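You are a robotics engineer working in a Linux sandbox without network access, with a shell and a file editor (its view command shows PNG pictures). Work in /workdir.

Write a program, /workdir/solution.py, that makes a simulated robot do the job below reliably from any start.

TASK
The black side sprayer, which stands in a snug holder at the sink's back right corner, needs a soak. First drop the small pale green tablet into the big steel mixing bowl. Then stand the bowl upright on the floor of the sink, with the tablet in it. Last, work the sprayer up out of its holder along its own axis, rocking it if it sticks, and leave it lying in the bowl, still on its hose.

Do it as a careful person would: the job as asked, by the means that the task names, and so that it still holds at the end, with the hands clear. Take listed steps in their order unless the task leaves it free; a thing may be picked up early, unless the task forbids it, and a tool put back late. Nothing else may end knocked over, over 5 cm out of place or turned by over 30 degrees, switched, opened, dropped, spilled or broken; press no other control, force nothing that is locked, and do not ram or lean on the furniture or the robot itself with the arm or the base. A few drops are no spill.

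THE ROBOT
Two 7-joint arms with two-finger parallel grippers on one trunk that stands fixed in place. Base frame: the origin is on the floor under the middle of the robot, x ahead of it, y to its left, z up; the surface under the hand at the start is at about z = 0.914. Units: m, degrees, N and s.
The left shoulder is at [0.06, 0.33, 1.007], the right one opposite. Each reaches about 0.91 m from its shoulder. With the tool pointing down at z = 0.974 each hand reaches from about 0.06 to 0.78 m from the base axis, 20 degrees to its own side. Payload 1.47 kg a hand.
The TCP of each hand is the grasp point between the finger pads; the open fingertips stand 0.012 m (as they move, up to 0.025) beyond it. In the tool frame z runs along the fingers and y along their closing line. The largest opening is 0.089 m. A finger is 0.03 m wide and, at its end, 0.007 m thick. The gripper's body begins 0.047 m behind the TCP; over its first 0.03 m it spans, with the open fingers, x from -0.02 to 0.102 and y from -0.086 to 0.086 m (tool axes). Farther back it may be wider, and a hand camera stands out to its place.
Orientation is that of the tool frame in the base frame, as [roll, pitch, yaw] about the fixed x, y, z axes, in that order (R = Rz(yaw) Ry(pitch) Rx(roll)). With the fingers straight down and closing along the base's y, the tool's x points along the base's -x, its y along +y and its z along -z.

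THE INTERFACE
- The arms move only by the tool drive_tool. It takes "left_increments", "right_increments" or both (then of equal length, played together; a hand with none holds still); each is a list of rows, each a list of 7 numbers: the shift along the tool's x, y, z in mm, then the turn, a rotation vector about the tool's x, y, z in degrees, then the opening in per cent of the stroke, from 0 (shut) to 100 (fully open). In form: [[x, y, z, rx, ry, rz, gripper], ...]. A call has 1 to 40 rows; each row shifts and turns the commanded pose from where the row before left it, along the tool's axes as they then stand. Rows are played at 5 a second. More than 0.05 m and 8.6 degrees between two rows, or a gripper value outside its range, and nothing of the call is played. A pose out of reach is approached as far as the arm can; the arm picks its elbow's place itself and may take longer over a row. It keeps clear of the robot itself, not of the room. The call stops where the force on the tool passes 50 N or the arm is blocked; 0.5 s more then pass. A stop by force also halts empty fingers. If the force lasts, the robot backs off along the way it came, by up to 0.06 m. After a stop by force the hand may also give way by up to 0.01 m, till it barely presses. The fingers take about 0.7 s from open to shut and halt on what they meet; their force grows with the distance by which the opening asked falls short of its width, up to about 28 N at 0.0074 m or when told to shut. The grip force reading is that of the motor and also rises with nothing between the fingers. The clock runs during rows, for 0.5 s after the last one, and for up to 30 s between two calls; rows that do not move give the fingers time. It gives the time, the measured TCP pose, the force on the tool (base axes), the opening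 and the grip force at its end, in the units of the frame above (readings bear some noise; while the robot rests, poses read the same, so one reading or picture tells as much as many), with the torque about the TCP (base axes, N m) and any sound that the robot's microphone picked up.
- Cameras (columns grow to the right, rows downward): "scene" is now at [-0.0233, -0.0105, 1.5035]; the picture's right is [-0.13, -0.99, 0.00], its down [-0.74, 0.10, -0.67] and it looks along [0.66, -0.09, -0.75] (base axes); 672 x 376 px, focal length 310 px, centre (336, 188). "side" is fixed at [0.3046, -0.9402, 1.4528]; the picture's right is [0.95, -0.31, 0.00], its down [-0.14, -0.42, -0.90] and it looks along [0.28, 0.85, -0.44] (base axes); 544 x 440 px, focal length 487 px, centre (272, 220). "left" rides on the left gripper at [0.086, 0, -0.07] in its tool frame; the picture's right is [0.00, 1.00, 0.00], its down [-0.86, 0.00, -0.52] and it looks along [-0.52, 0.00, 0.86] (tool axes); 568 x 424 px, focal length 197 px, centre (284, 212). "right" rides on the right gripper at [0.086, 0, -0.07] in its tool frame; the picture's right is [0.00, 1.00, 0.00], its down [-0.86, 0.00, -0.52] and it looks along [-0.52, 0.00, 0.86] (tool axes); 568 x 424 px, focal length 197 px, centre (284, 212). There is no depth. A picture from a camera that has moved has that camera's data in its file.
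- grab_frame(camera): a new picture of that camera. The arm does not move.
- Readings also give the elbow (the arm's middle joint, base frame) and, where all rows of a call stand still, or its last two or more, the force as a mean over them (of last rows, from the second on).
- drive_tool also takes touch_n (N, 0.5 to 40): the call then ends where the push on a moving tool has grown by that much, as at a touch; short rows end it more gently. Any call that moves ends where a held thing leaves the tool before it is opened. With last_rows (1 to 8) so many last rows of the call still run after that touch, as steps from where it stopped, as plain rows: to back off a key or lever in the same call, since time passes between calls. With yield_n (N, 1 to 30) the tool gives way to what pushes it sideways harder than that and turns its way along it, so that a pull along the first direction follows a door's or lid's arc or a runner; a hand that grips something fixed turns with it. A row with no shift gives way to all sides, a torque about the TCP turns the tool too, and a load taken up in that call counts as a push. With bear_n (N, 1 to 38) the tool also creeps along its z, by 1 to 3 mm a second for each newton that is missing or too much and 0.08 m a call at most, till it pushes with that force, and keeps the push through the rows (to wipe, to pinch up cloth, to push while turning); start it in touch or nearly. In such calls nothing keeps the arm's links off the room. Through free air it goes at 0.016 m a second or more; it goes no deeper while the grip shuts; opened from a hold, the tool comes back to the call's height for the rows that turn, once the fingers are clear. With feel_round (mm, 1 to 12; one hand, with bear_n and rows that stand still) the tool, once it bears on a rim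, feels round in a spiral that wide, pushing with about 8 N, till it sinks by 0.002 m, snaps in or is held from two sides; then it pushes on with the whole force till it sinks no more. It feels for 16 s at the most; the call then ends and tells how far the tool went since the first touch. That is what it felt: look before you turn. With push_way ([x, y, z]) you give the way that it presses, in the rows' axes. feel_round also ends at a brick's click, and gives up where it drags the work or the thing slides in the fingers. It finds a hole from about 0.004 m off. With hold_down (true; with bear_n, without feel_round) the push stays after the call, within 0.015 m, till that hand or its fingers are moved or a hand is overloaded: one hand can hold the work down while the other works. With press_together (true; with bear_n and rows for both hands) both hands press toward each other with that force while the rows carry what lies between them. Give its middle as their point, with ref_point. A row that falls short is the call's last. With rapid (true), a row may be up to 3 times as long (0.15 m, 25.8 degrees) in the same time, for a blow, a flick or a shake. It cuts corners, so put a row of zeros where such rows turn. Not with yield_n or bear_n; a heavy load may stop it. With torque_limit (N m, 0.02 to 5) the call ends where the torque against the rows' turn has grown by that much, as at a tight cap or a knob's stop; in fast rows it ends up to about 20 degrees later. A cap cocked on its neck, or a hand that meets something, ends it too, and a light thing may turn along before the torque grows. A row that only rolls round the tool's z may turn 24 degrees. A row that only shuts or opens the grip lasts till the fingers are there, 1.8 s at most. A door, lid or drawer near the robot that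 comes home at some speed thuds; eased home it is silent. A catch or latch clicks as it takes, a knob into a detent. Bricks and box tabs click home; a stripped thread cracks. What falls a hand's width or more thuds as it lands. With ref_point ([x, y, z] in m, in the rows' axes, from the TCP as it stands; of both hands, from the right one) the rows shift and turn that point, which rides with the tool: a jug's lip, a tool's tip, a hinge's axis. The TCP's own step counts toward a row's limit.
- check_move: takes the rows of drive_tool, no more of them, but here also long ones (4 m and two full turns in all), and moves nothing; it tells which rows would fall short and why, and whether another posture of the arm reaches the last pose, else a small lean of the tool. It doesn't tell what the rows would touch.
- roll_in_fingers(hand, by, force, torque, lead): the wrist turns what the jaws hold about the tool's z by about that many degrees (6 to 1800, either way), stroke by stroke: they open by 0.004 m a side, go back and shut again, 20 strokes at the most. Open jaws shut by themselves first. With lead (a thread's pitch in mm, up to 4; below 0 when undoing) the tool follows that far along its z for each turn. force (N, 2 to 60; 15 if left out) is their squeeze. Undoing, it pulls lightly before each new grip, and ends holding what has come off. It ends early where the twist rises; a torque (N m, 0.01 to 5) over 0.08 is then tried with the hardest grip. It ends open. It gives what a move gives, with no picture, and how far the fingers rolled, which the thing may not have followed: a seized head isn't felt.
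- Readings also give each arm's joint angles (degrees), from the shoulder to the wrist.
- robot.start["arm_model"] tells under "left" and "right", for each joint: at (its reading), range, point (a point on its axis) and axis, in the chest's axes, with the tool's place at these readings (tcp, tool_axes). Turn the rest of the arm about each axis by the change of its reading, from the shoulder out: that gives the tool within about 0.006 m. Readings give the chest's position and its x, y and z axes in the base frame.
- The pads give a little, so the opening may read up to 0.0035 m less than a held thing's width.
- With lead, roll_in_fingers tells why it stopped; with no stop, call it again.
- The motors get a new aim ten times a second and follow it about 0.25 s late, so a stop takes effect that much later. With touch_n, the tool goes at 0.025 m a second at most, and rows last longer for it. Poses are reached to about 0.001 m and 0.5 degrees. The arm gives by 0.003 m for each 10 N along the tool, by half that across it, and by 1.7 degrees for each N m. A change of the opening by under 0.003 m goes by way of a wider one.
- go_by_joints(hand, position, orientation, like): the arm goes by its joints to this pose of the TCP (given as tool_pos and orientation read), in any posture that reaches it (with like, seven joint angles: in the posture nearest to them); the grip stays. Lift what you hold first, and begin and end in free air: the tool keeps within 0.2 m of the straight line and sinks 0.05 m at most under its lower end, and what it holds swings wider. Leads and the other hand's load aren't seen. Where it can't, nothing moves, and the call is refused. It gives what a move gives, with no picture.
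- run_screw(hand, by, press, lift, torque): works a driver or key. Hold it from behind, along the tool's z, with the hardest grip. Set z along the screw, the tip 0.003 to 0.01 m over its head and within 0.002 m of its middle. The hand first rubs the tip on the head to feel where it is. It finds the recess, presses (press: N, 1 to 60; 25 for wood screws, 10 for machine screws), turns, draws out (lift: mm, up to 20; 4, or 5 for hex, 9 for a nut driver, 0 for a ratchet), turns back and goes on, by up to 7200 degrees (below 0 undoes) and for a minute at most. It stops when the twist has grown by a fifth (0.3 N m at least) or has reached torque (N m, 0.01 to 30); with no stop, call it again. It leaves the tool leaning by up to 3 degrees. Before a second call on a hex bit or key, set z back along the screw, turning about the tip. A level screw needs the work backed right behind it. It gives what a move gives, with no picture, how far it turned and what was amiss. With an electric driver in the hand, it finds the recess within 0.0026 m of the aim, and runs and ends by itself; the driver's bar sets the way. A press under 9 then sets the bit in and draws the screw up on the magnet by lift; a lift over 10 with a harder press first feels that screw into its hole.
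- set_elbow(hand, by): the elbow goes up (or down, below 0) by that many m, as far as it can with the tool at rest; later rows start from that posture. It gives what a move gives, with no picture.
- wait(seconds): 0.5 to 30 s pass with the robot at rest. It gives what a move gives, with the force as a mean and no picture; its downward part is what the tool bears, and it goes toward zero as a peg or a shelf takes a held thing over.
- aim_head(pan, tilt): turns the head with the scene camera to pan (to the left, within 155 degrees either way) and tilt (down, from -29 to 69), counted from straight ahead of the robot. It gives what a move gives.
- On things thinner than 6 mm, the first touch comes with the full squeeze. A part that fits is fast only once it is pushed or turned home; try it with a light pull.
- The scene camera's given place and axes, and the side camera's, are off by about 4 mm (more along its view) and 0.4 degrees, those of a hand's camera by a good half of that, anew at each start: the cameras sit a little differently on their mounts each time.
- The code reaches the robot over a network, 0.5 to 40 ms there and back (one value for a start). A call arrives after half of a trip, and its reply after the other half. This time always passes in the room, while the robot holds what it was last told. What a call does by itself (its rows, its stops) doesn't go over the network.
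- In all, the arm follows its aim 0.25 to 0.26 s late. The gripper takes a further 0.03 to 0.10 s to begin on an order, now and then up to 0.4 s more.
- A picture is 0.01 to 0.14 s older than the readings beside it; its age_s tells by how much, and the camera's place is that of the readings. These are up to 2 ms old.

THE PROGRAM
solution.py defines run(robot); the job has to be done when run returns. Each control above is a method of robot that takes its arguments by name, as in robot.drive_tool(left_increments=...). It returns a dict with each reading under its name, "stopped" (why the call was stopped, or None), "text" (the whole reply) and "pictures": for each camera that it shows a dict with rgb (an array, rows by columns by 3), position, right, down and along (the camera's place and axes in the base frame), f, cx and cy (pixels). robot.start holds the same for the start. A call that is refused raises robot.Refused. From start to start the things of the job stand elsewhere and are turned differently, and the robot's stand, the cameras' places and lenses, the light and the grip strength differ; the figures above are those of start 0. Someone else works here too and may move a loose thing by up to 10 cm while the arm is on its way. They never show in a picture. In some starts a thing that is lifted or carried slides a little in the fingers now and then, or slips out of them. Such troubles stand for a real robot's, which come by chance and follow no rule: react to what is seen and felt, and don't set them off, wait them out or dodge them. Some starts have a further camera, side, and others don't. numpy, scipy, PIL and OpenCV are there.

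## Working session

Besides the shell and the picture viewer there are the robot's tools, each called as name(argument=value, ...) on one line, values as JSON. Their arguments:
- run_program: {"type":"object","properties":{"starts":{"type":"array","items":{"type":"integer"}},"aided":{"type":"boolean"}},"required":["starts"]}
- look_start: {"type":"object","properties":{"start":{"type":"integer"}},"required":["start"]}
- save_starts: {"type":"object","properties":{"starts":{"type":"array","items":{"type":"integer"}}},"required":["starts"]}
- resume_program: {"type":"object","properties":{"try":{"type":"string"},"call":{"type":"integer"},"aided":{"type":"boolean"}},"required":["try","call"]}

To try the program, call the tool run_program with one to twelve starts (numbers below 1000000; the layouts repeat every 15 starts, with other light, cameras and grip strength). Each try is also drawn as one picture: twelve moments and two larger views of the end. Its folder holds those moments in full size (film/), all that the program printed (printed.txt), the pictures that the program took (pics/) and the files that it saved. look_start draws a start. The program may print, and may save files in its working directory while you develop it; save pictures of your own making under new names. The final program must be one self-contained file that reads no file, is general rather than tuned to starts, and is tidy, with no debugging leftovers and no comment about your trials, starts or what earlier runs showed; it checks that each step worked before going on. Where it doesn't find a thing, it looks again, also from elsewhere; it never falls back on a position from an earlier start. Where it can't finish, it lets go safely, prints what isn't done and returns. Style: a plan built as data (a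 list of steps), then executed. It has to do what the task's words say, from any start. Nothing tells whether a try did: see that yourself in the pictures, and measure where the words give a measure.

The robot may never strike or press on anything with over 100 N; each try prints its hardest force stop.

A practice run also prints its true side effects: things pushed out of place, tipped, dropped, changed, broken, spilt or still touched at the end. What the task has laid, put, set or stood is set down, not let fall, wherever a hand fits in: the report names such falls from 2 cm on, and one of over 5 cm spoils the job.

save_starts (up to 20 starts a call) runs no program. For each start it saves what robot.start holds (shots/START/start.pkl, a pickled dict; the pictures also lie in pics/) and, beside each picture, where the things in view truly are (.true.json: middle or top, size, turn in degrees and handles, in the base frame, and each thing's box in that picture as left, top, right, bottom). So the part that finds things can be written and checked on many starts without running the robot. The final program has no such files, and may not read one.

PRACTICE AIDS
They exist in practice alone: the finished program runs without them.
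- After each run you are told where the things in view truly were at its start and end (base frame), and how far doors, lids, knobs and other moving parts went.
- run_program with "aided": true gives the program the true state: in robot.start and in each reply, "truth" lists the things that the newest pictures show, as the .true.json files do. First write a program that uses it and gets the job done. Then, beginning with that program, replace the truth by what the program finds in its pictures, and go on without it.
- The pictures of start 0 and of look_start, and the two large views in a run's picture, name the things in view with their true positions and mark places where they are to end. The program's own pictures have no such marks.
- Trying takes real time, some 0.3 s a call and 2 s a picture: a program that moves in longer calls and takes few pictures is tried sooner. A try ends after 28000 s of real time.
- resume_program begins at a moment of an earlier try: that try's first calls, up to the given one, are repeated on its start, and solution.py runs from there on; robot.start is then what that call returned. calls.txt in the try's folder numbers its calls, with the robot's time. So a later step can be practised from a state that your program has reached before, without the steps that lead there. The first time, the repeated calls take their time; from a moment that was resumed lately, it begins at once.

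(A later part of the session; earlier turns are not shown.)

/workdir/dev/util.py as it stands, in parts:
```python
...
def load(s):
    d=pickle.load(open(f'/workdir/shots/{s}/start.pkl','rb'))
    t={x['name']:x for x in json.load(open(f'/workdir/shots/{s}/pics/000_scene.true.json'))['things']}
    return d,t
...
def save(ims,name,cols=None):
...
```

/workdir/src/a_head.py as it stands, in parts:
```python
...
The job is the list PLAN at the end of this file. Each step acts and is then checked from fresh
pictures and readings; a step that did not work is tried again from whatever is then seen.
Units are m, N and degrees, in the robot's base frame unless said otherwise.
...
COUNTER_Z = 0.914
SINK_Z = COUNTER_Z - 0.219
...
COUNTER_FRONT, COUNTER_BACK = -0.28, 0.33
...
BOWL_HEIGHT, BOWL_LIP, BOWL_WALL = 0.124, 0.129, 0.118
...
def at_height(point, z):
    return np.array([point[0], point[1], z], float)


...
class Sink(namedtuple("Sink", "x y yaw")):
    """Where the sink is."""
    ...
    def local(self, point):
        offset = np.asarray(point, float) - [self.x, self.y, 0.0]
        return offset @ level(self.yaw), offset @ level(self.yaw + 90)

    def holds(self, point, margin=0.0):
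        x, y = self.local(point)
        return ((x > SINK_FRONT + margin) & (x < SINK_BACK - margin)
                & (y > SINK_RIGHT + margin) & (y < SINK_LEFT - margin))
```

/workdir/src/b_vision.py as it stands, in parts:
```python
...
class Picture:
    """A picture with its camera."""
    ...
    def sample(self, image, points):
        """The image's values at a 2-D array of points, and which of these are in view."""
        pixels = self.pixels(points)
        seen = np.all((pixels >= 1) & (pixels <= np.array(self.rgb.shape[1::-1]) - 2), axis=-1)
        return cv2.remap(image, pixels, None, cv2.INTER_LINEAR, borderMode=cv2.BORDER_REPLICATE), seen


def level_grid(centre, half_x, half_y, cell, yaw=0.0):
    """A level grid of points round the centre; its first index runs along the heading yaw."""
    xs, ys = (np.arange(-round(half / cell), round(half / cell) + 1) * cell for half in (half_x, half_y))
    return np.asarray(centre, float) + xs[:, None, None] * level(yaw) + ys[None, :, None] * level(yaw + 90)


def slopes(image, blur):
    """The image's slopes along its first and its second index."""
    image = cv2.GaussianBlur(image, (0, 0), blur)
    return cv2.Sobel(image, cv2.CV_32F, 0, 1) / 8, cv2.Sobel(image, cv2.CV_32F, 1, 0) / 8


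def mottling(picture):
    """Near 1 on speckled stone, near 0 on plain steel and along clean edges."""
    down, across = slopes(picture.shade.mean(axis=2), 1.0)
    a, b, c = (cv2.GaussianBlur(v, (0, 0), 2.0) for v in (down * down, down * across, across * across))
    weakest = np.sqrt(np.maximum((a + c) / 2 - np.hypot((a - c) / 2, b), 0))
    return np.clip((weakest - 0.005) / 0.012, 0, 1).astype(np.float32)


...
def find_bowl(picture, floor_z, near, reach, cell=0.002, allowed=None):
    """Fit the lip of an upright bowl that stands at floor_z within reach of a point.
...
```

View /workdir/v.png

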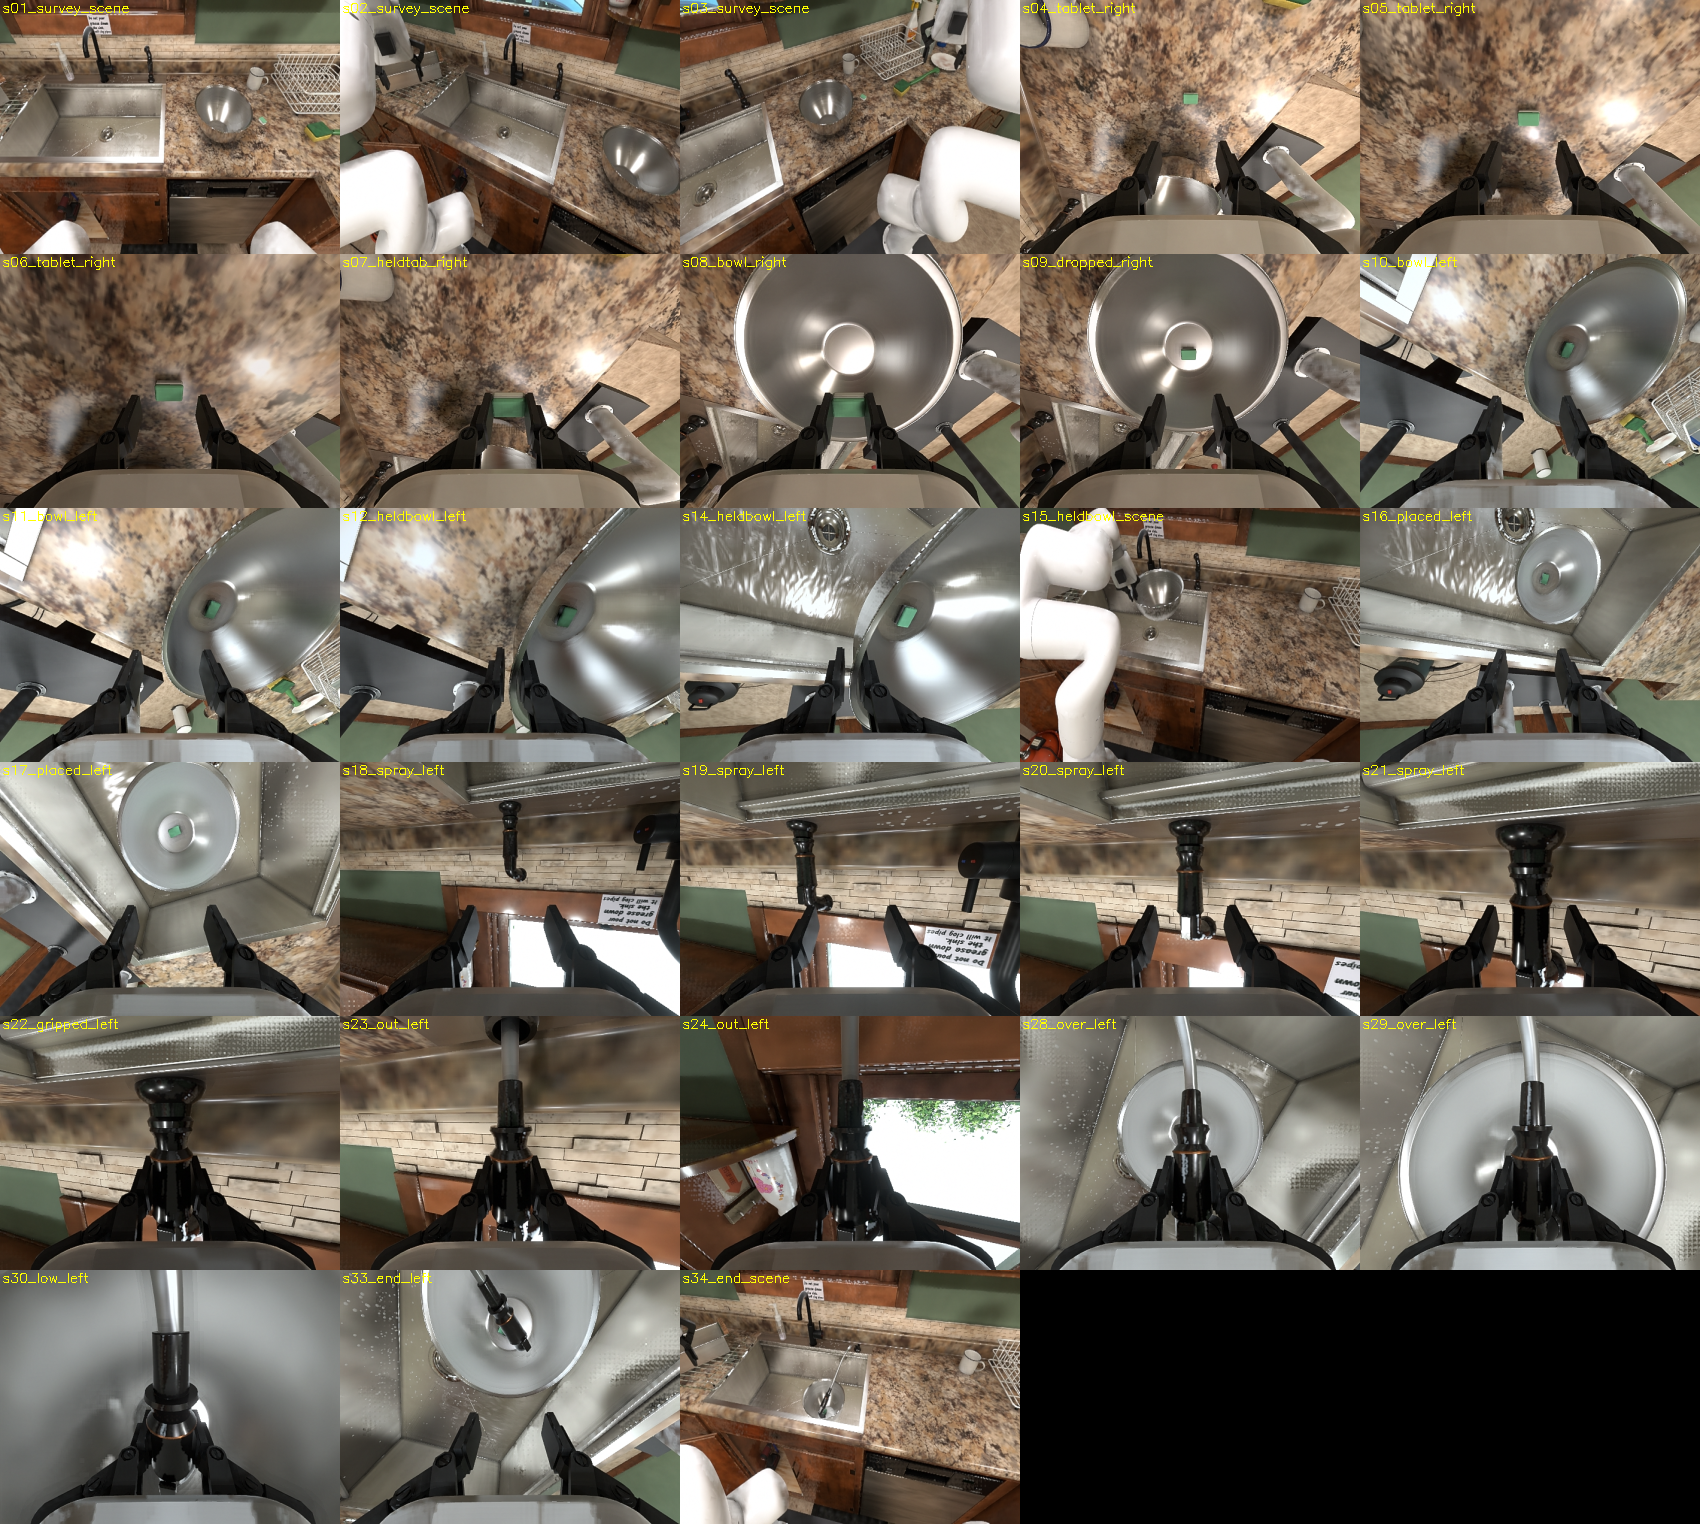

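```bash
cd /workdir && cat > dev/tb.py <<'E'
import sys,glob,time; sys.path.insert(0,'/workdir/dev')
from util import load,pickle,save
exec(open('/workdir/src/a_head.py').read()+open('/workdir/src/b_vision.py').read())
np.set_printoptions(precision=0,suppress=True)
for tag in ['survey_scene','bowl_right','dropped_right','bowl_left','placed_left','over_left','end_left','end_scene']:
  out=[]
  for f in sorted(glob.glob('/workdir/runs/006*/s[0-9][0-9]_%s.pkl'%tag)):
    d=pickle.load(open(f,'rb')); p=Picture(d['pic']); B=np.array(d['truth']['steel mixing bowl']['centre'])
    z=COUNTER_Z if B[2]>0.9 else SINK_Z
    cell=0.003 if 'scene' in tag else 0.002
    b,s=find_bowl(p,z,B+[0.02,0.03,0],0.3,cell)
    b2,s2=find_bowl(p,z,B+[0.02,0.03,0],0.3,cell,allowed=lambda g:np.hypot(g[...,0]-B[0],g[...,1]-B[1])>0.04)
    out.append('%s %.2f/%.2f'%((b-B)[:2]*1000,s,s2))
  print(tag,' '.join(out))
E
time python3 dev/tb.py
```

```text
survey_scene [ 8. -6.] 0.42/0.18 [ 8. -9.] 0.41/0.21 [ 8. -3.] 0.36/0.15 [ 8. -6.] 0.31/0.28 [ 8. -9.] 0.50/0.20 [ 5. -3.] 0.38/0.30 [236. 231.] 0.13/0.13 [-10.  15.] 0.33/0.17 [-4. 12.] 0.17/0.09 [-1.  3.] 0.50/0.19 [-7.  3.] 0.52/0.20 [5. 3.] 0.35/0.15 [ 8. -6.] 0.49/0.19 [ 8. -6.] 0.49/0.19 [ 5. -3.] 0.47/0.15 [ 5. -3.] 0.41/0.19 [ 5. -9.] 0.50/0.24 [5. 3.] 0.30/0.12
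bowl_right [2. 2.] 0.53/0.17 [4. 8.] 0.28/0.26 [ 4. -4.] 0.31/0.24 [2. 0.] 0.69/0.27 [4. 4.] 0.44/0.21 [0. 4.] 0.33/0.26 [ 6. -2.] 0.36/0.27 [2. 6.] 0.37/0.22 [-2.  2.] 0.39/0.31 [-2.  4.] 0.36/0.22 [10. -0.] 0.48/0.26 [8. 2.] 0.34/0.19
dropped_right [2. 2.] 0.51/0.25 [ 6. 10.] 0.35/0.26 [ 4. -2.] 0.29/0.23 [0. 2.] 0.39/0.20 [-4.  2.] 0.48/0.30 [6. 4.] 0.33/0.19
bowl_left [ 6. -2.] 0.49/0.26 [-2. -6.] 0.30/0.22 [2. 0.] 0.55/0.22 [-2. -4.] 0.35/0.21 [ 0. -6.] 0.50/0.26 [-2. -6.] 0.27/0.20 [-2.  0.] 0.44/0.18 [0. 2.] 0.32/0.17 [ 4. -6.] 0.54/0.30 [-4. -6.] 0.40/0.24 [-4. -4.] 0.45/0.20 [-4. -4.] 0.30/0.21
placed_left [ 4. -2.] 0.63/0.31 [-4. -0.] 0.63/0.35 [2. 2.] 0.59/0.27 [0. 2.] 0.60/0.29 [ 6. -8.] 0.66/0.31 [-2.  0.] 0.58/0.34 [-2.  0.] 0.67/0.29 [ 0. -2.] 0.70/0.34 [ 0. -2.] 0.65/0.30 [-2.  0.] 0.59/0.30 [ 4. -2.] 0.56/0.29 [-2. -4.] 0.58/0.32
over_left [ 0. -4.] 0.40/0.31 [ 4. -2.] 0.38/0.24 [ 2. -0.] 0.37/0.27 [4. 2.] 0.33/0.17 [ 0. -6.] 0.34/0.29 [ 4. -2.] 0.39/0.29 [0. 0.] 0.36/0.31 [-2.  4.] 0.34/0.17 [ 2. -2.] 0.35/0.27 [-2. -4.] 0.36/0.23 [ 6. -2.] 0.39/0.29 [-4. -2.] 0.39/0.28
end_left [-2. -0.] 0.46/0.25 [2. 2.] 0.45/0.24 [-6. -6.] 0.49/0.25 [0. 0.] 0.51/0.24 [0. 2.] 0.45/0.23 [-2.  2.] 0.48/0.24
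end_scene [  -1. -138.] 0.33/0.33 [242.  78.] 0.30/0.30 [  -7. -129.] 0.33/0.33 [ 227. -144.] 0.37/0.37 [ 2. -3.] 0.54/0.36 [ 236. -132.] 0.36/0.36
real	0m16.324s
user	0m13.663s
sys	0m2.139s
```

```bash
cd /workdir && cat > /tmp/m.py <<'E'
import sys,glob,pickle; sys.path.insert(0,'/workdir/dev')
from util import load,pickle,save
exec(open('/workdir/src/a_head.py').read()+open('/workdir/src/b_vision.py').read())
ims=[]
for st in (0,11,12):
  for tag in ['s01_survey_scene','*bowl_right','*dropped_right','*bowl_left','*placed_left','*over_left','*end_scene']:
    f=sorted(glob.glob('/workdir/runs/006_start%d/%s.pkl'%(st,tag)))[0]
    d=pickle.load(open(f,'rb')); p=Picture(d['pic']); B=np.array(d['truth']['steel mixing bowl']['centre'])
    z=COUNTER_Z if B[2]>0.9 else SINK_Z
    g=level_grid(at_height(B,z+BOWL_HEIGHT),0.17,0.17,0.00125)[::-1,::-1]
    im=p.sample(p.rgb,g)[0].astype(np.uint8)
    ims.append(im)
save(ims,'v.png',7)
E
python3 /tmp/m.py
```

```text
(no output)
```

View /workdir/v.png

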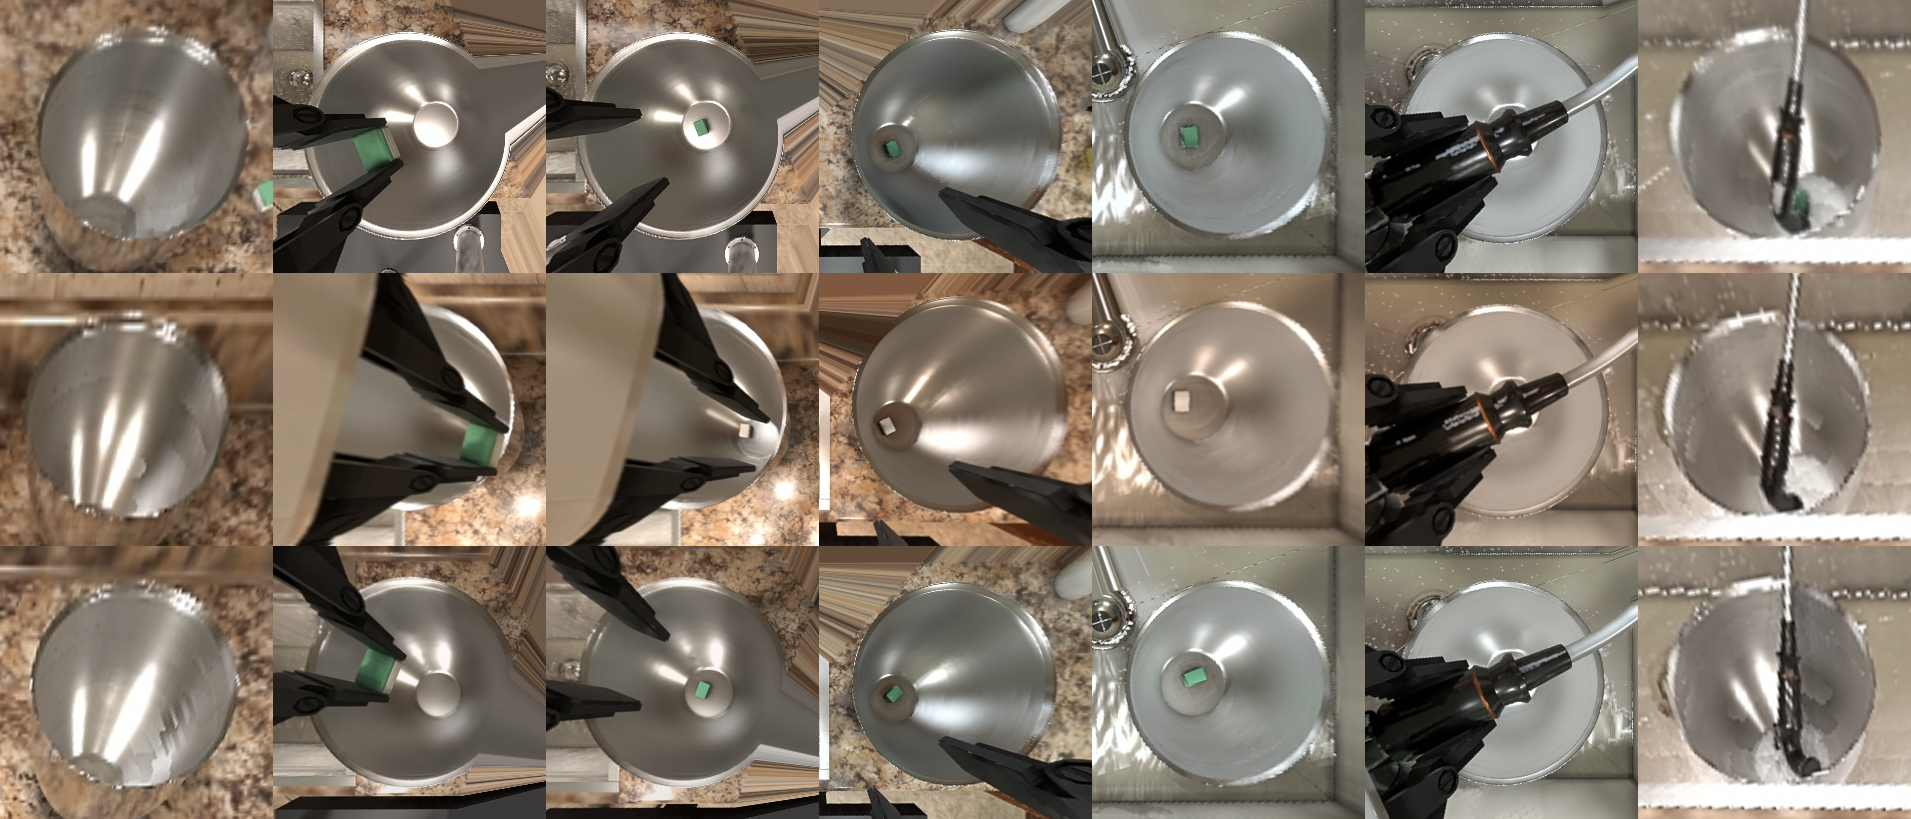

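```bash
cd /workdir && sed -n 1,34p runs/006_start11/log.txt | cut -c1-230; cat > /tmp/m.py <<'E'
import sys,glob,pickle; sys.path.insert(0,'/workdir/dev')
from util import *
fs=sorted(glob.glob('/workdir/runs/006_start11/s*.pkl'))
ims=[]
for f in fs:
    if not any(t in f for t in ('tablet','heldtab','dropped','placed','end_left')): continue
    d=pickle.load(open(f,'rb')); im=d['pic']['rgb'].copy(); cv2.putText(im,f.split('/')[-1][:-4],(2,12),0,0.45,(255,255,0)); ims.append(im)
save(ims,'v.png',3)
E
python3 /tmp/m.py
```

```text
3.4 l 249.3 549.6 1250.2 | 180 0 49 F -0.9 -0.6 0.0 T 0.02 0.00 0.00 w89.0 J -46 -24 -2 92 -0 112 1 joints
6.8 r 249.6 -550.1 1249.6 | -180 0 -49 F -0.1 0.3 -1.2 T 0.02 0.03 0.00 w88.9 J -47 -24 -2 92 -0 112 1 joints
15.2 r 604.9 -566.9 1119.1 | 180 -0 -106 F 0.1 0.4 -0.1 T -0.01 -0.01 -0.04 w58.0 J -31 31 13 50 -7 100 86  err 0.0016
    TRUE dishwasher tablet [0.604, -0.566, 0.921] yaw 164.0 tilt 0 [0.914, 0.929] 
    TRUE steel mixing bowl [0.752, -0.236, 0.976] yaw -131.0 tilt 0 [0.914, 1.039] 
16.8 r 602.8 -564.7 1019.9 | -180 -0 -106 F 0.8 0.2 0.1 T -0.03 -0.02 0.02 w58.0 J -35 24 16 78 -7 79 86  err 0.0018
    TRUE dishwasher tablet [0.604, -0.566, 0.921] yaw 164.0 tilt 0 [0.914, 0.929] 
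    TRUE steel mixing bowl [0.752, -0.236, 0.976] yaw -131.0 tilt 0 [0.914, 1.039] 
18.1 r 604.3 -566.6 970.7 | 180 0 -106 F 0.2 0.4 0.6 T 0.04 -0.05 -0.01 w58.0 J -35 25 15 84 -6 72 86  err 0.0010
    TRUE dishwasher tablet [0.604, -0.566, 0.921] yaw 164.0 tilt 0 [0.914, 0.929] 
19.9 r 604.1 -566.6 940.6 | 180 0 -106 F 0.6 0.0 0.3 T -0.02 -0.01 0.01 w58.0 J -35 26 14 88 -7 68 87  err 0.0007
21.0 r 603.9 -566.2 940.6 | 180 -0 -106 F -0.4 -0.5 0.1 T 0.00 0.00 -0.03 w34.1 J -35 26 14 88 -7 67 87 
22.7 r 603.1 -565.6 1089.8 | 180 0 -106 F 0.2 -0.2 -0.4 T 0.01 -0.02 -0.03 w34.1 J -32 27 13 61 -6 92 86  err 0.0010
    TRUE dishwasher tablet [0.603, -0.566, 1.071] yaw 164.0 tilt 1 [1.063, 1.079] 
25.0 r 692.6 -361.0 1094.2 | -180 0 -106 F 1.0 0.3 -0.3 T -0.03 -0.01 -0.02 w34.1 J -7 48 16 25 -12 108 106  err 0.1483 right hand out of reach, approached as far as the arm can: row 8 (row 8: the arm is stretched; short by 0.036 
    TRUE dishwasher tablet [0.693, -0.361, 1.075] yaw 164.0 tilt 0 [1.068, 1.083] 
    TRUE steel mixing bowl [0.752, -0.236, 0.976] yaw -131.0 tilt 0 [0.914, 1.039] 
25.9 r 693.7 -355.7 1092.9 | -180 0 -106 F 0.0 -0.2 -0.4 T 0.02 -0.01 -0.01 w34.1 J -6 50 15 21 -12 109 106  err 0.1892 right hand out of reach, approached as far as the arm can: row 2 (row 2: the arm is stretched; short by 0.015 
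28.7 r 703.8 -333.4 1064.3 | -180 0 -106 F 0.2 0.8 0.3 T 0.00 0.02 -0.01 w34.1 J -6 44 14 39 -10 98 109  err 0.1837 stopped in row 11 (right hand): the force on the tool changed by as much as was asked; the commanded pose now 
    TRUE dishwasher tablet [0.704, -0.333, 1.045] yaw 164.0 tilt 1 [1.038, 1.053] 
    TRUE steel mixing bowl [0.752, -0.237, 0.977] yaw -131.0 tilt 0 [0.913, 1.04] 
29.5 r 703.6 -334.7 1066.3 | -180 0 -106 F 0.2 0.3 0.1 T -0.02 -0.02 0.00 w34.1 J -6 44 14 37 -10 99 109  err 0.0017
30.4 r 703.7 -334.6 1066.6 | -180 0 -106 F 0.1 -0.2 -0.3 T 0.03 -0.01 0.01 w49.2 J -6 44 14 37 -10 99 109 
31.6 r 706.4 -327.9 1069.7 | -180 -0 -106 F 0.0 -0.1 1.0 T 0.00 -0.01 -0.02 w49.2 J -2 54 12 19 -11 108 108  err 0.1209 right hand out of reach, approached as far as the arm can: row 1 (row 1: the arm is stretched; short by 0.003 
    TRUE dishwasher tablet [0.767, -0.211, 0.925] yaw 173.0 tilt 180 [0.918, 0.933] 
    TRUE steel mixing bowl [0.752, -0.236, 0.976] yaw -131.0 tilt 0 [0.914, 1.039] 
34.4 r 616.9 -254.2 1112.2 | -168 0 -82 F -0.8 0.0 -0.1 T 0.03 -0.02 -0.03 w49.2 J 72 39 -95 86 44 86 63 joints
35.3 r 616.9 -254.3 1112.3 | -168 0 -82 F -0.1 -0.4 0.5 T -0.02 0.01 0.04 w58.0 J 72 39 -95 86 44 86 63 
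    TRUE steel mixing bowl [0.726, -0.219, 0.976] yaw -118.0 tilt 0 [0.914, 1.039] 
36.6 r 601.8 -236.6 1072.0 | -168 0 -82 F -0.7 1.1 -0.1 T 0.04 0.03 -0.01 w58.0 J 80 41 -98 95 45 81 64  err 0.0023
39.1 r 607.6 -234.3 1023.4 | -168 0 -82 F 0.4 -0.3 0.0 T 0.01 -0.03 0.00 w58.0 J 81 42 -94 101 48 74 62  err 0.0026
    TRUE steel mixing bowl [0.726, -0.219, 0.976] yaw -118.0 tilt 0 [0.914, 1.039] 
41.0 r 607.3 -233.9 1023.5 | -168 0 -82 F 0.4 0.3 0.0 T 0.02 0.25 0.06 w15.1 J 80 42 -94 100 48 74 62 
    TRUE steel mixing bowl [0.731, -0.222, 0.977] yaw -120.0 tilt 0 [0.913, 1.041] 
```

View /workdir/v.png

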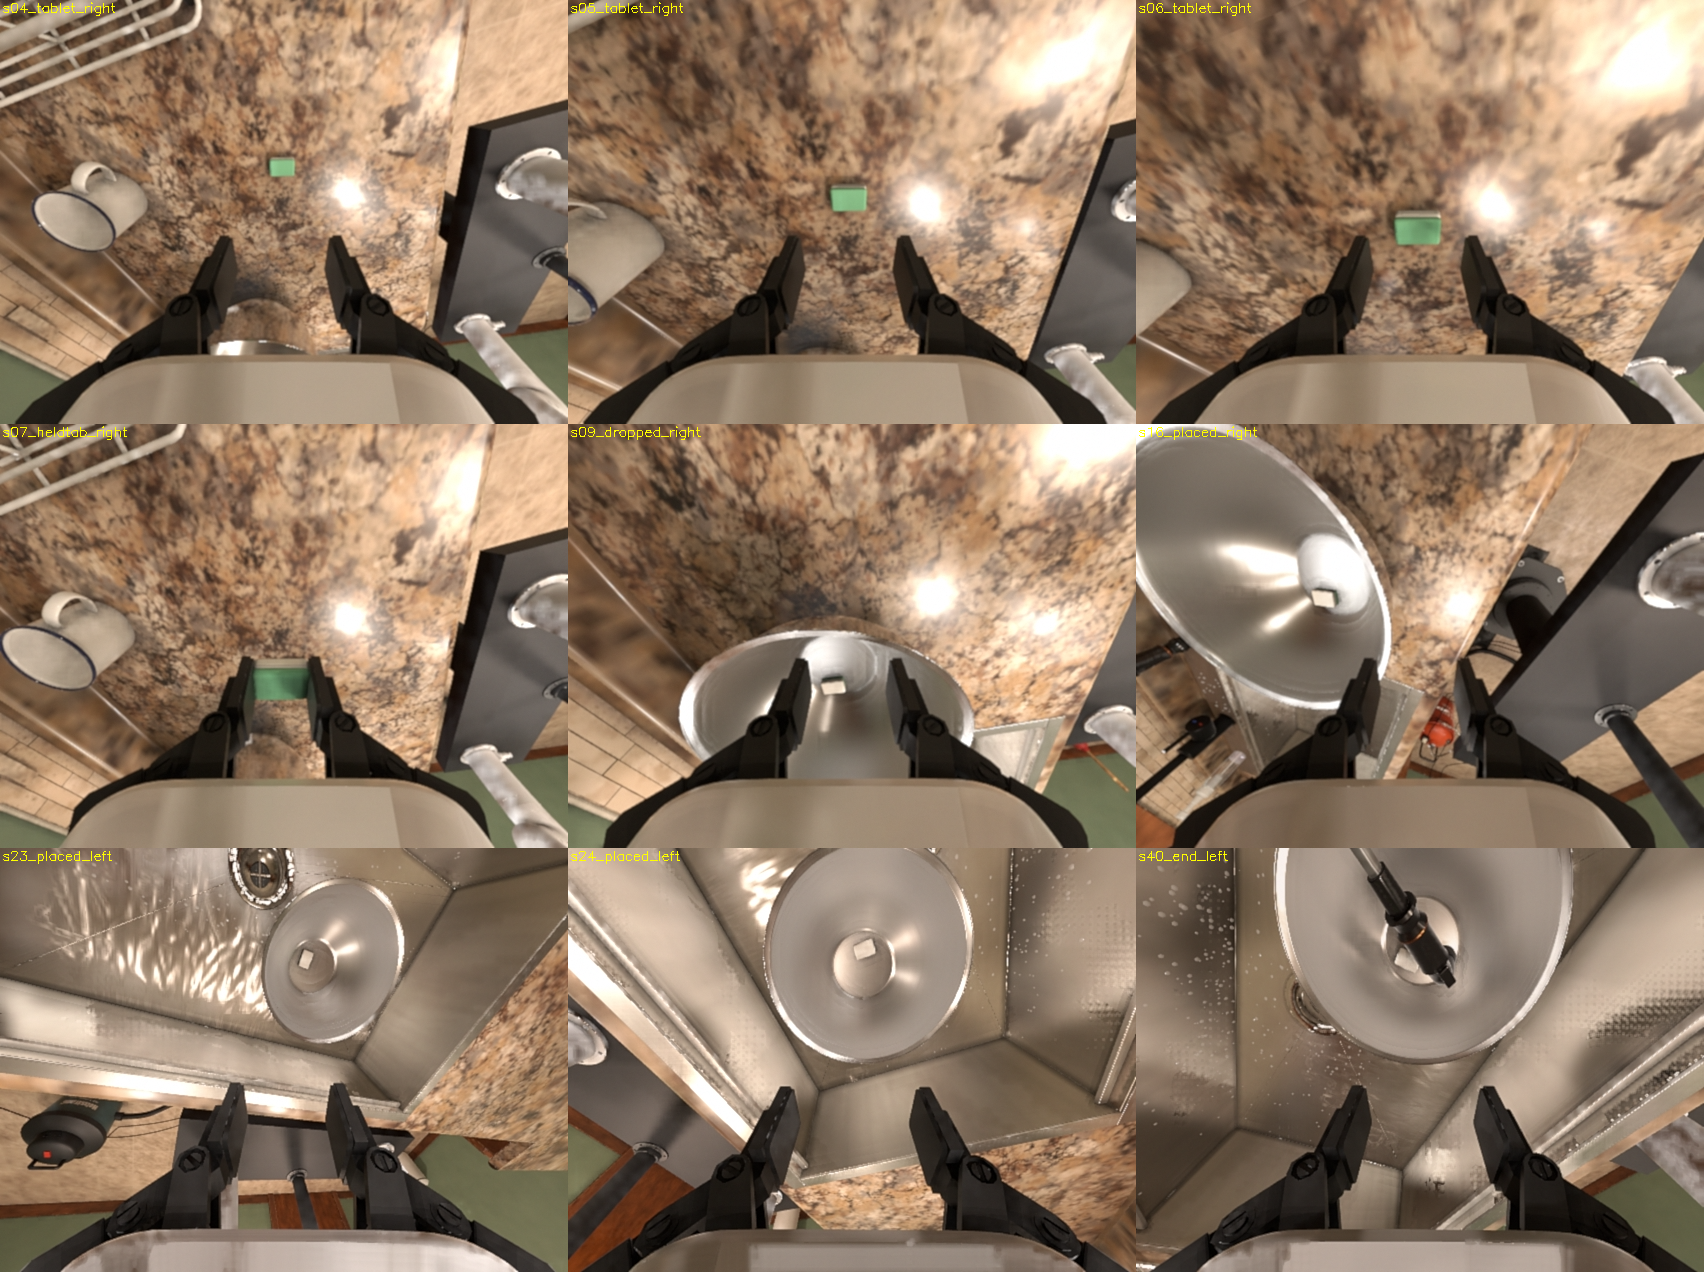

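```bash
cd /workdir && cat > dev/tb2.py <<'E'
import sys,glob,time; sys.path.insert(0,'/workdir/dev')
from util import load,pickle,save
exec(open('/workdir/src/a_head.py').read()+open('/workdir/src/b_vision.py').read())
np.set_printoptions(precision=2,suppress=True,linewidth=200)
def scores(picture, floor_z, near, reach, cell):
    half = reach + BOWL_LIP + 0.02
    grid = level_grid(at_height(near, floor_z + BOWL_HEIGHT), half, half, cell)
    shade, seen = picture.sample(picture.shade, grid)
    dx, dy = slopes(shade, 0.9)
    xx, xy, yy = ((a * b).sum(axis=2) * seen for a, b in ((dx, dx), (dx, dy), (dy, dy)))
    offsets = level_grid([0, 0, 0], BOWL_LIP + 0.01, BOWL_LIP + 0.01, cell)
    radius, angle = np.hypot(offsets[..., 0], offsets[..., 1]), np.arctan2(offsets[..., 1], offsets[..., 0])
    ring = np.exp(-0.5 * ((radius - BOWL_LIP) / (0.7 * cell)) ** 2)+0.3*np.exp(-0.5 * ((radius - BOWL_WALL) / (0.7 * cell)) ** 2)
    band=((radius>0.085)&(radius<0.110))*1.0
    N=12
    sec=((angle+np.pi)/(2*np.pi)*N).astype(int)%N
    norm = xx + yy + 0.02 ** 2
    c,s=(xx - yy) / norm,2 * xy / norm
    busy=(xx+yy)/(xx+yy+0.04**2)
    E=[];Bz=[]
    for k in range(N):
        r=ring*(sec==k); r/=r.sum(); b=band*(sec==k); b/=b.sum()
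        E.append(cv2.filter2D(c,-1,r*np.cos(2*angle))+cv2.filter2D(s,-1,r*np.sin(2*angle)))
        Bz.append(cv2.filter2D(busy,-1,b))
    E=np.array(E);Bz=np.array(Bz)
    P=np.clip(E,0,1)
    return grid,[E.mean(0),np.median(E,0),np.clip(E/0.4,-1,1).mean(0),(np.clip(E/0.4,-1,1)*(1-Bz)).mean(0),(np.clip(E/0.4,-1,1)*np.clip(1.5-2*Bz,0,1)).mean(0),(np.clip(E/0.55,-1,1)*np.clip(1.5-2*Bz,0,1)).mean(0)]
def one(p,t,head):
    B=np.array(t['steel mixing bowl']['centre']); S=Sink(*t['sink']['top'][:2],0)
    z=COUNTER_Z if B[2]>0.9 else SINK_Z
    g,ss=scores(Picture(p),z,B+[0.02,0.03,0],0.5 if head else 0.25,0.004 if head else 0.003)
    x,y=S.local(g)
    ok=S.holds(g,BOWL_LIP-0.015) if z<0.8 else (~S.holds(g,-0.02)&(x>COUNTER_FRONT)&(x<COUNTER_BACK-0.1))
    d=np.hypot(g[...,0]-B[0],g[...,1]-B[1])
    return [(s[d<0.03].max(),s[(d>0.04)&ok].max(),d[d<0.03][s[d<0.03].argmax()]*1000) for s in ss]
def rep(tag,r):
    r=np.array(r); print(tag.ljust(18),'true med',np.median(r[:,:,0],0),'min',r[:,:,0].min(0),'false max',r[:,:,1].max(0),'wrong',(r[:,:,0]<r[:,:,1]).sum(0),'err',r[:,:,2].mean(0).round())
for tag in ['s01_survey_scene','s03_survey_scene','*bowl_right','*dropped_right','*_bowl_left','*placed_left','*over_left','*end_left','*end_scene']:
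  rep(tag,[one(d['pic'],d['truth'],'scene' in tag) for d in (pickle.load(open(f,'rb')) for f in sorted(glob.glob('/workdir/runs/006*/%s.pkl'%tag)) if 'held' not in f)])
rep('starts',[one(d['pictures']['scene'],t,True) for d,t in map(load,range(15,30))])
E
time python3 dev/tb2.py
```

```text
s01_survey_scene   true med [0.53 0.56 0.91 0.44 0.45 0.43] min [0.47 0.52 0.84 0.32 0.24 0.21] false max [0.43 0.54 0.72 0.29 0.29 0.28] wrong [0 0 0 0 1 1] err [ 9.  8. 10.  9. 11. 10.]
s03_survey_scene   true med [0.5  0.54 0.89 0.42 0.42 0.38] min [0.43 0.48 0.85 0.32 0.28 0.26] false max [0.41 0.51 0.76 0.28 0.28 0.26] wrong [0 1 0 0 0 0] err [ 8.  6.  9.  9. 11.  9.]
*bowl_right        true med [0.39 0.5  0.65 0.39 0.42 0.38] min [0.28 0.29 0.4  0.15 0.13 0.13] false max [0.3  0.42 0.62 0.47 0.48 0.4 ] wrong [0 1 2 4 4 4] err [6. 7. 9. 8. 7. 8.]
*dropped_right     true med [0.43 0.55 0.65 0.45 0.53 0.48] min [0.28 0.31 0.34 0.08 0.06 0.06] false max [0.32 0.46 0.63 0.43 0.46 0.39] wrong [0 1 1 1 1 1] err [6. 6. 7. 5. 6. 7.]
*_bowl_left        true med [0.44 0.43 0.75 0.32 0.32 0.27] min [0.28 0.28 0.49 0.16 0.11 0.09] false max [0.33 0.42 0.64 0.36 0.41 0.35] wrong [1 2 1 3 3 3] err [ 6.  9. 10. 12. 12. 12.]
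*placed_left       true med [0.66 0.71 0.99 0.86 0.95 0.9 ] min [0.61 0.66 0.93 0.69 0.81 0.77] false max [0.42 0.46 0.76 0.44 0.49 0.43] wrong [0 0 0 0 0 0] err [4. 4. 8. 5. 6. 5.]
*over_left         true med [0.37 0.53 0.56 0.52 0.6  0.56] min [0.3  0.36 0.47 0.41 0.49 0.45] false max [0.34 0.39 0.69 0.32 0.41 0.34] wrong [0 0 5 0 0 0] err [5. 7. 9. 5. 7. 5.]
*end_left          true med [0.5  0.63 0.71 0.59 0.69 0.66] min [0.45 0.57 0.67 0.47 0.51 0.47] false max [0.31 0.35 0.65 0.36 0.43 0.38] wrong [0 0 0 0 0 0] err [3. 6. 5. 4. 5. 3.]
*end_scene         true med [0.52 0.61 0.89 0.5  0.58 0.57] min [0.46 0.51 0.81 0.42 0.42 0.4 ] false max [0.44 0.55 0.83 0.42 0.51 0.46] wrong [0 0 0 0 1 1] err [ 8. 12. 10. 10. 10. 10.]
starts             true med [0.47 0.5  0.77 0.46 0.49 0.45] min [0.22 0.27 0.36 0.19 0.24 0.22] false max [0.43 0.47 0.73 0.34 0.38 0.33] wrong [3 2 3 2 3 2] err [7. 9. 9. 8. 8. 8.]
real	0m19.837s
user	0m17.222s
sys	0m1.450s
```

```bash
cd /workdir && python3 - <<'E'
s=open('dev/tb2.py').read()
a=s.index('def scores'); b=s.index('def one')
s=s[:a]+'''def scores(picture, floor_z, near, reach, cell):
    half = reach + BOWL_LIP + 0.03
    grid = level_grid(at_height(near, floor_z + BOWL_HEIGHT), half, half, cell)
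    shade, seen = picture.sample(picture.shade, grid)
    if picture.rgb.shape[0]>400:
        m=(picture.rgb.max(axis=2)<50); m[:225]=0; m[350:]=1
        m=cv2.dilate(cv2.morphologyEx(m.astype(np.float32),cv2.MORPH_OPEN,np.ones((7,7))),np.ones((9,9)))
        seen&=picture.sample(m,grid)[0]<0.5
    seen=seen.astype(np.float32)
    dx, dy = slopes(shade, 0.9)
    xx, xy, yy = ((a * b).sum(axis=2) * seen for a, b in ((dx, dx), (dx, dy), (dy, dy)))
    offsets = level_grid([0, 0, 0], BOWL_LIP + 0.025, BOWL_LIP + 0.025, cell)
    radius, angle = np.hypot(offsets[..., 0], offsets[..., 1]), np.arctan2(offsets[..., 1], offsets[..., 0])
    ring = np.exp(-0.5 * ((radius - BOWL_LIP) / (0.7 * cell)) ** 2)+0.3*np.exp(-0.5 * ((radius - BOWL_WALL) / (0.7 * cell)) ** 2)
    ring/=ring.sum()
    N=12
    sec=((angle+np.pi)/(2*np.pi)*N).astype(int)%N
    norm = xx + yy + 0.02 ** 2
    vis=np.maximum(cv2.filter2D(seen,-1,ring),0.65)
    edge=(cv2.filter2D((xx - yy) / norm,-1,ring*np.cos(2*angle))+cv2.filter2D(2*xy/norm,-1,ring*np.sin(2*angle)))/vis
    warm=(shade[...,0]-shade[...,2])*seen
    W=[];V=[]
    for k in range(N):
        r=[]
        for lo,hi in ((0.108,0.126),(0.132,0.150)):
            b=((radius>lo)&(radius<hi)&(sec==k))*1.0; b/=b.sum()
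            v=cv2.filter2D(seen,-1,b); r.append((cv2.filter2D(warm,-1,b)/np.maximum(v,0.01),v))
        W.append(r[1][0]-r[0][0]); V.append(np.minimum(r[0][1],r[1][1]))
    W=np.array(W);V=np.array(V)
    w1=(np.clip(W/0.08,-1,1)*V).mean(0)/vis; w2=(np.clip(W/0.2,-1,1)*V).mean(0)/vis
    inside = (radius < BOWL_WALL - 0.015).astype(np.float32)
    stone = cv2.filter2D(picture.sample(mottling(picture), grid)[0] * seen, -1, inside / inside.sum())/np.maximum(cv2.filter2D(seen, -1, inside / inside.sum()),0.01)
    P=lambda x:np.clip(x,0,1)
    return grid,[edge,w1,w2,(P(edge)*P(w1))**.5,(P(edge)*P(w2))**.5,(P(edge)*P(w1))**.5*P(2-2*stone),(edge+0.5*w1)*P(2-2*stone)]
'''+s[b:]
s=s.replace("'err',r[:,:,2].mean(0).round()","'err',r[:,:,2].mean(0).round().astype(int)").replace("'true med',np.median(r[:,:,0],0),","")
open('dev/tb2.py','w').write(s)
E
time python3 dev/tb2.py
```

```text
s01_survey_scene   min [0.47 0.96 0.85 0.68 0.63 0.19 0.27] false max [0.43 0.72 0.49 0.44 0.41 0.44 0.65] wrong [0 0 0 0 0 1 1] err [ 9 14  7  9  8  9  9]
s03_survey_scene   min [0.43 0.96 0.85 0.65 0.61 0.25 0.36] false max [0.41 0.73 0.47 0.39 0.4  0.39 0.6 ] wrong [0 0 0 0 0 1 1] err [ 8 13  4  8  7  8  8]
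*bowl_right        min [0.51 0.53 0.4  0.57 0.54 0.57 0.85] false max [0.39 0.77 0.53 0.43 0.35 0.43 0.62] wrong [0 1 0 0 0 0 0] err [ 5 10  4  6  5  6  5]
*dropped_right     min [0.52 0.53 0.48 0.56 0.54 0.56 0.89] false max [0.38 0.73 0.44 0.39 0.32 0.39 0.58] wrong [0 1 0 0 0 0 0] err [ 5 11  6  5  4  5  4]
*_bowl_left        min [0.43 0.63 0.38 0.52 0.41 0.52 0.77] false max [0.4  0.8  0.58 0.43 0.32 0.41 0.58] wrong [0 0 0 0 0 0 0] err [ 6 11  6  4  5  4  5]
*placed_left       min [0.61 0.67 0.34 0.63 0.48 0.63 0.97] false max [0.44 0.55 0.35 0.39 0.3  0.39 0.58] wrong [0 0 0 0 0 0 0] err [5 8 5 4 4 4 4]
*over_left         min [0.54 0.73 0.32 0.63 0.42 0.63 0.92] false max [0.44 0.51 0.23 0.37 0.26 0.37 0.6 ] wrong [0 0 0 0 0 0 0] err [5 4 3 4 4 4 4]
*end_left          min [0.66 0.88 0.45 0.77 0.55 0.77 1.12] false max [0.41 0.37 0.23 0.33 0.27 0.33 0.54] wrong [0 0 0 0 0 0 0] err [ 3 10  5  3  3  3  3]
*end_scene         min [0.46 0.55 0.31 0.51 0.39 0.24 0.39] false max [0.44 0.6  0.39 0.44 0.35 0.31 0.45] wrong [0 1 1 0 0 1 1] err [8 7 6 5 5 5 5]
starts             min [0.22 0.56 0.48 0.39 0.38 0.12 0.18] false max [0.43 0.8  0.51 0.44 0.41 0.44 0.66] wrong [3 1 0 1 1 7 8] err [ 7 14  8  7  7  7  7]
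real	0m28.461s
user	0m26.148s
sys	0m1.158s
```

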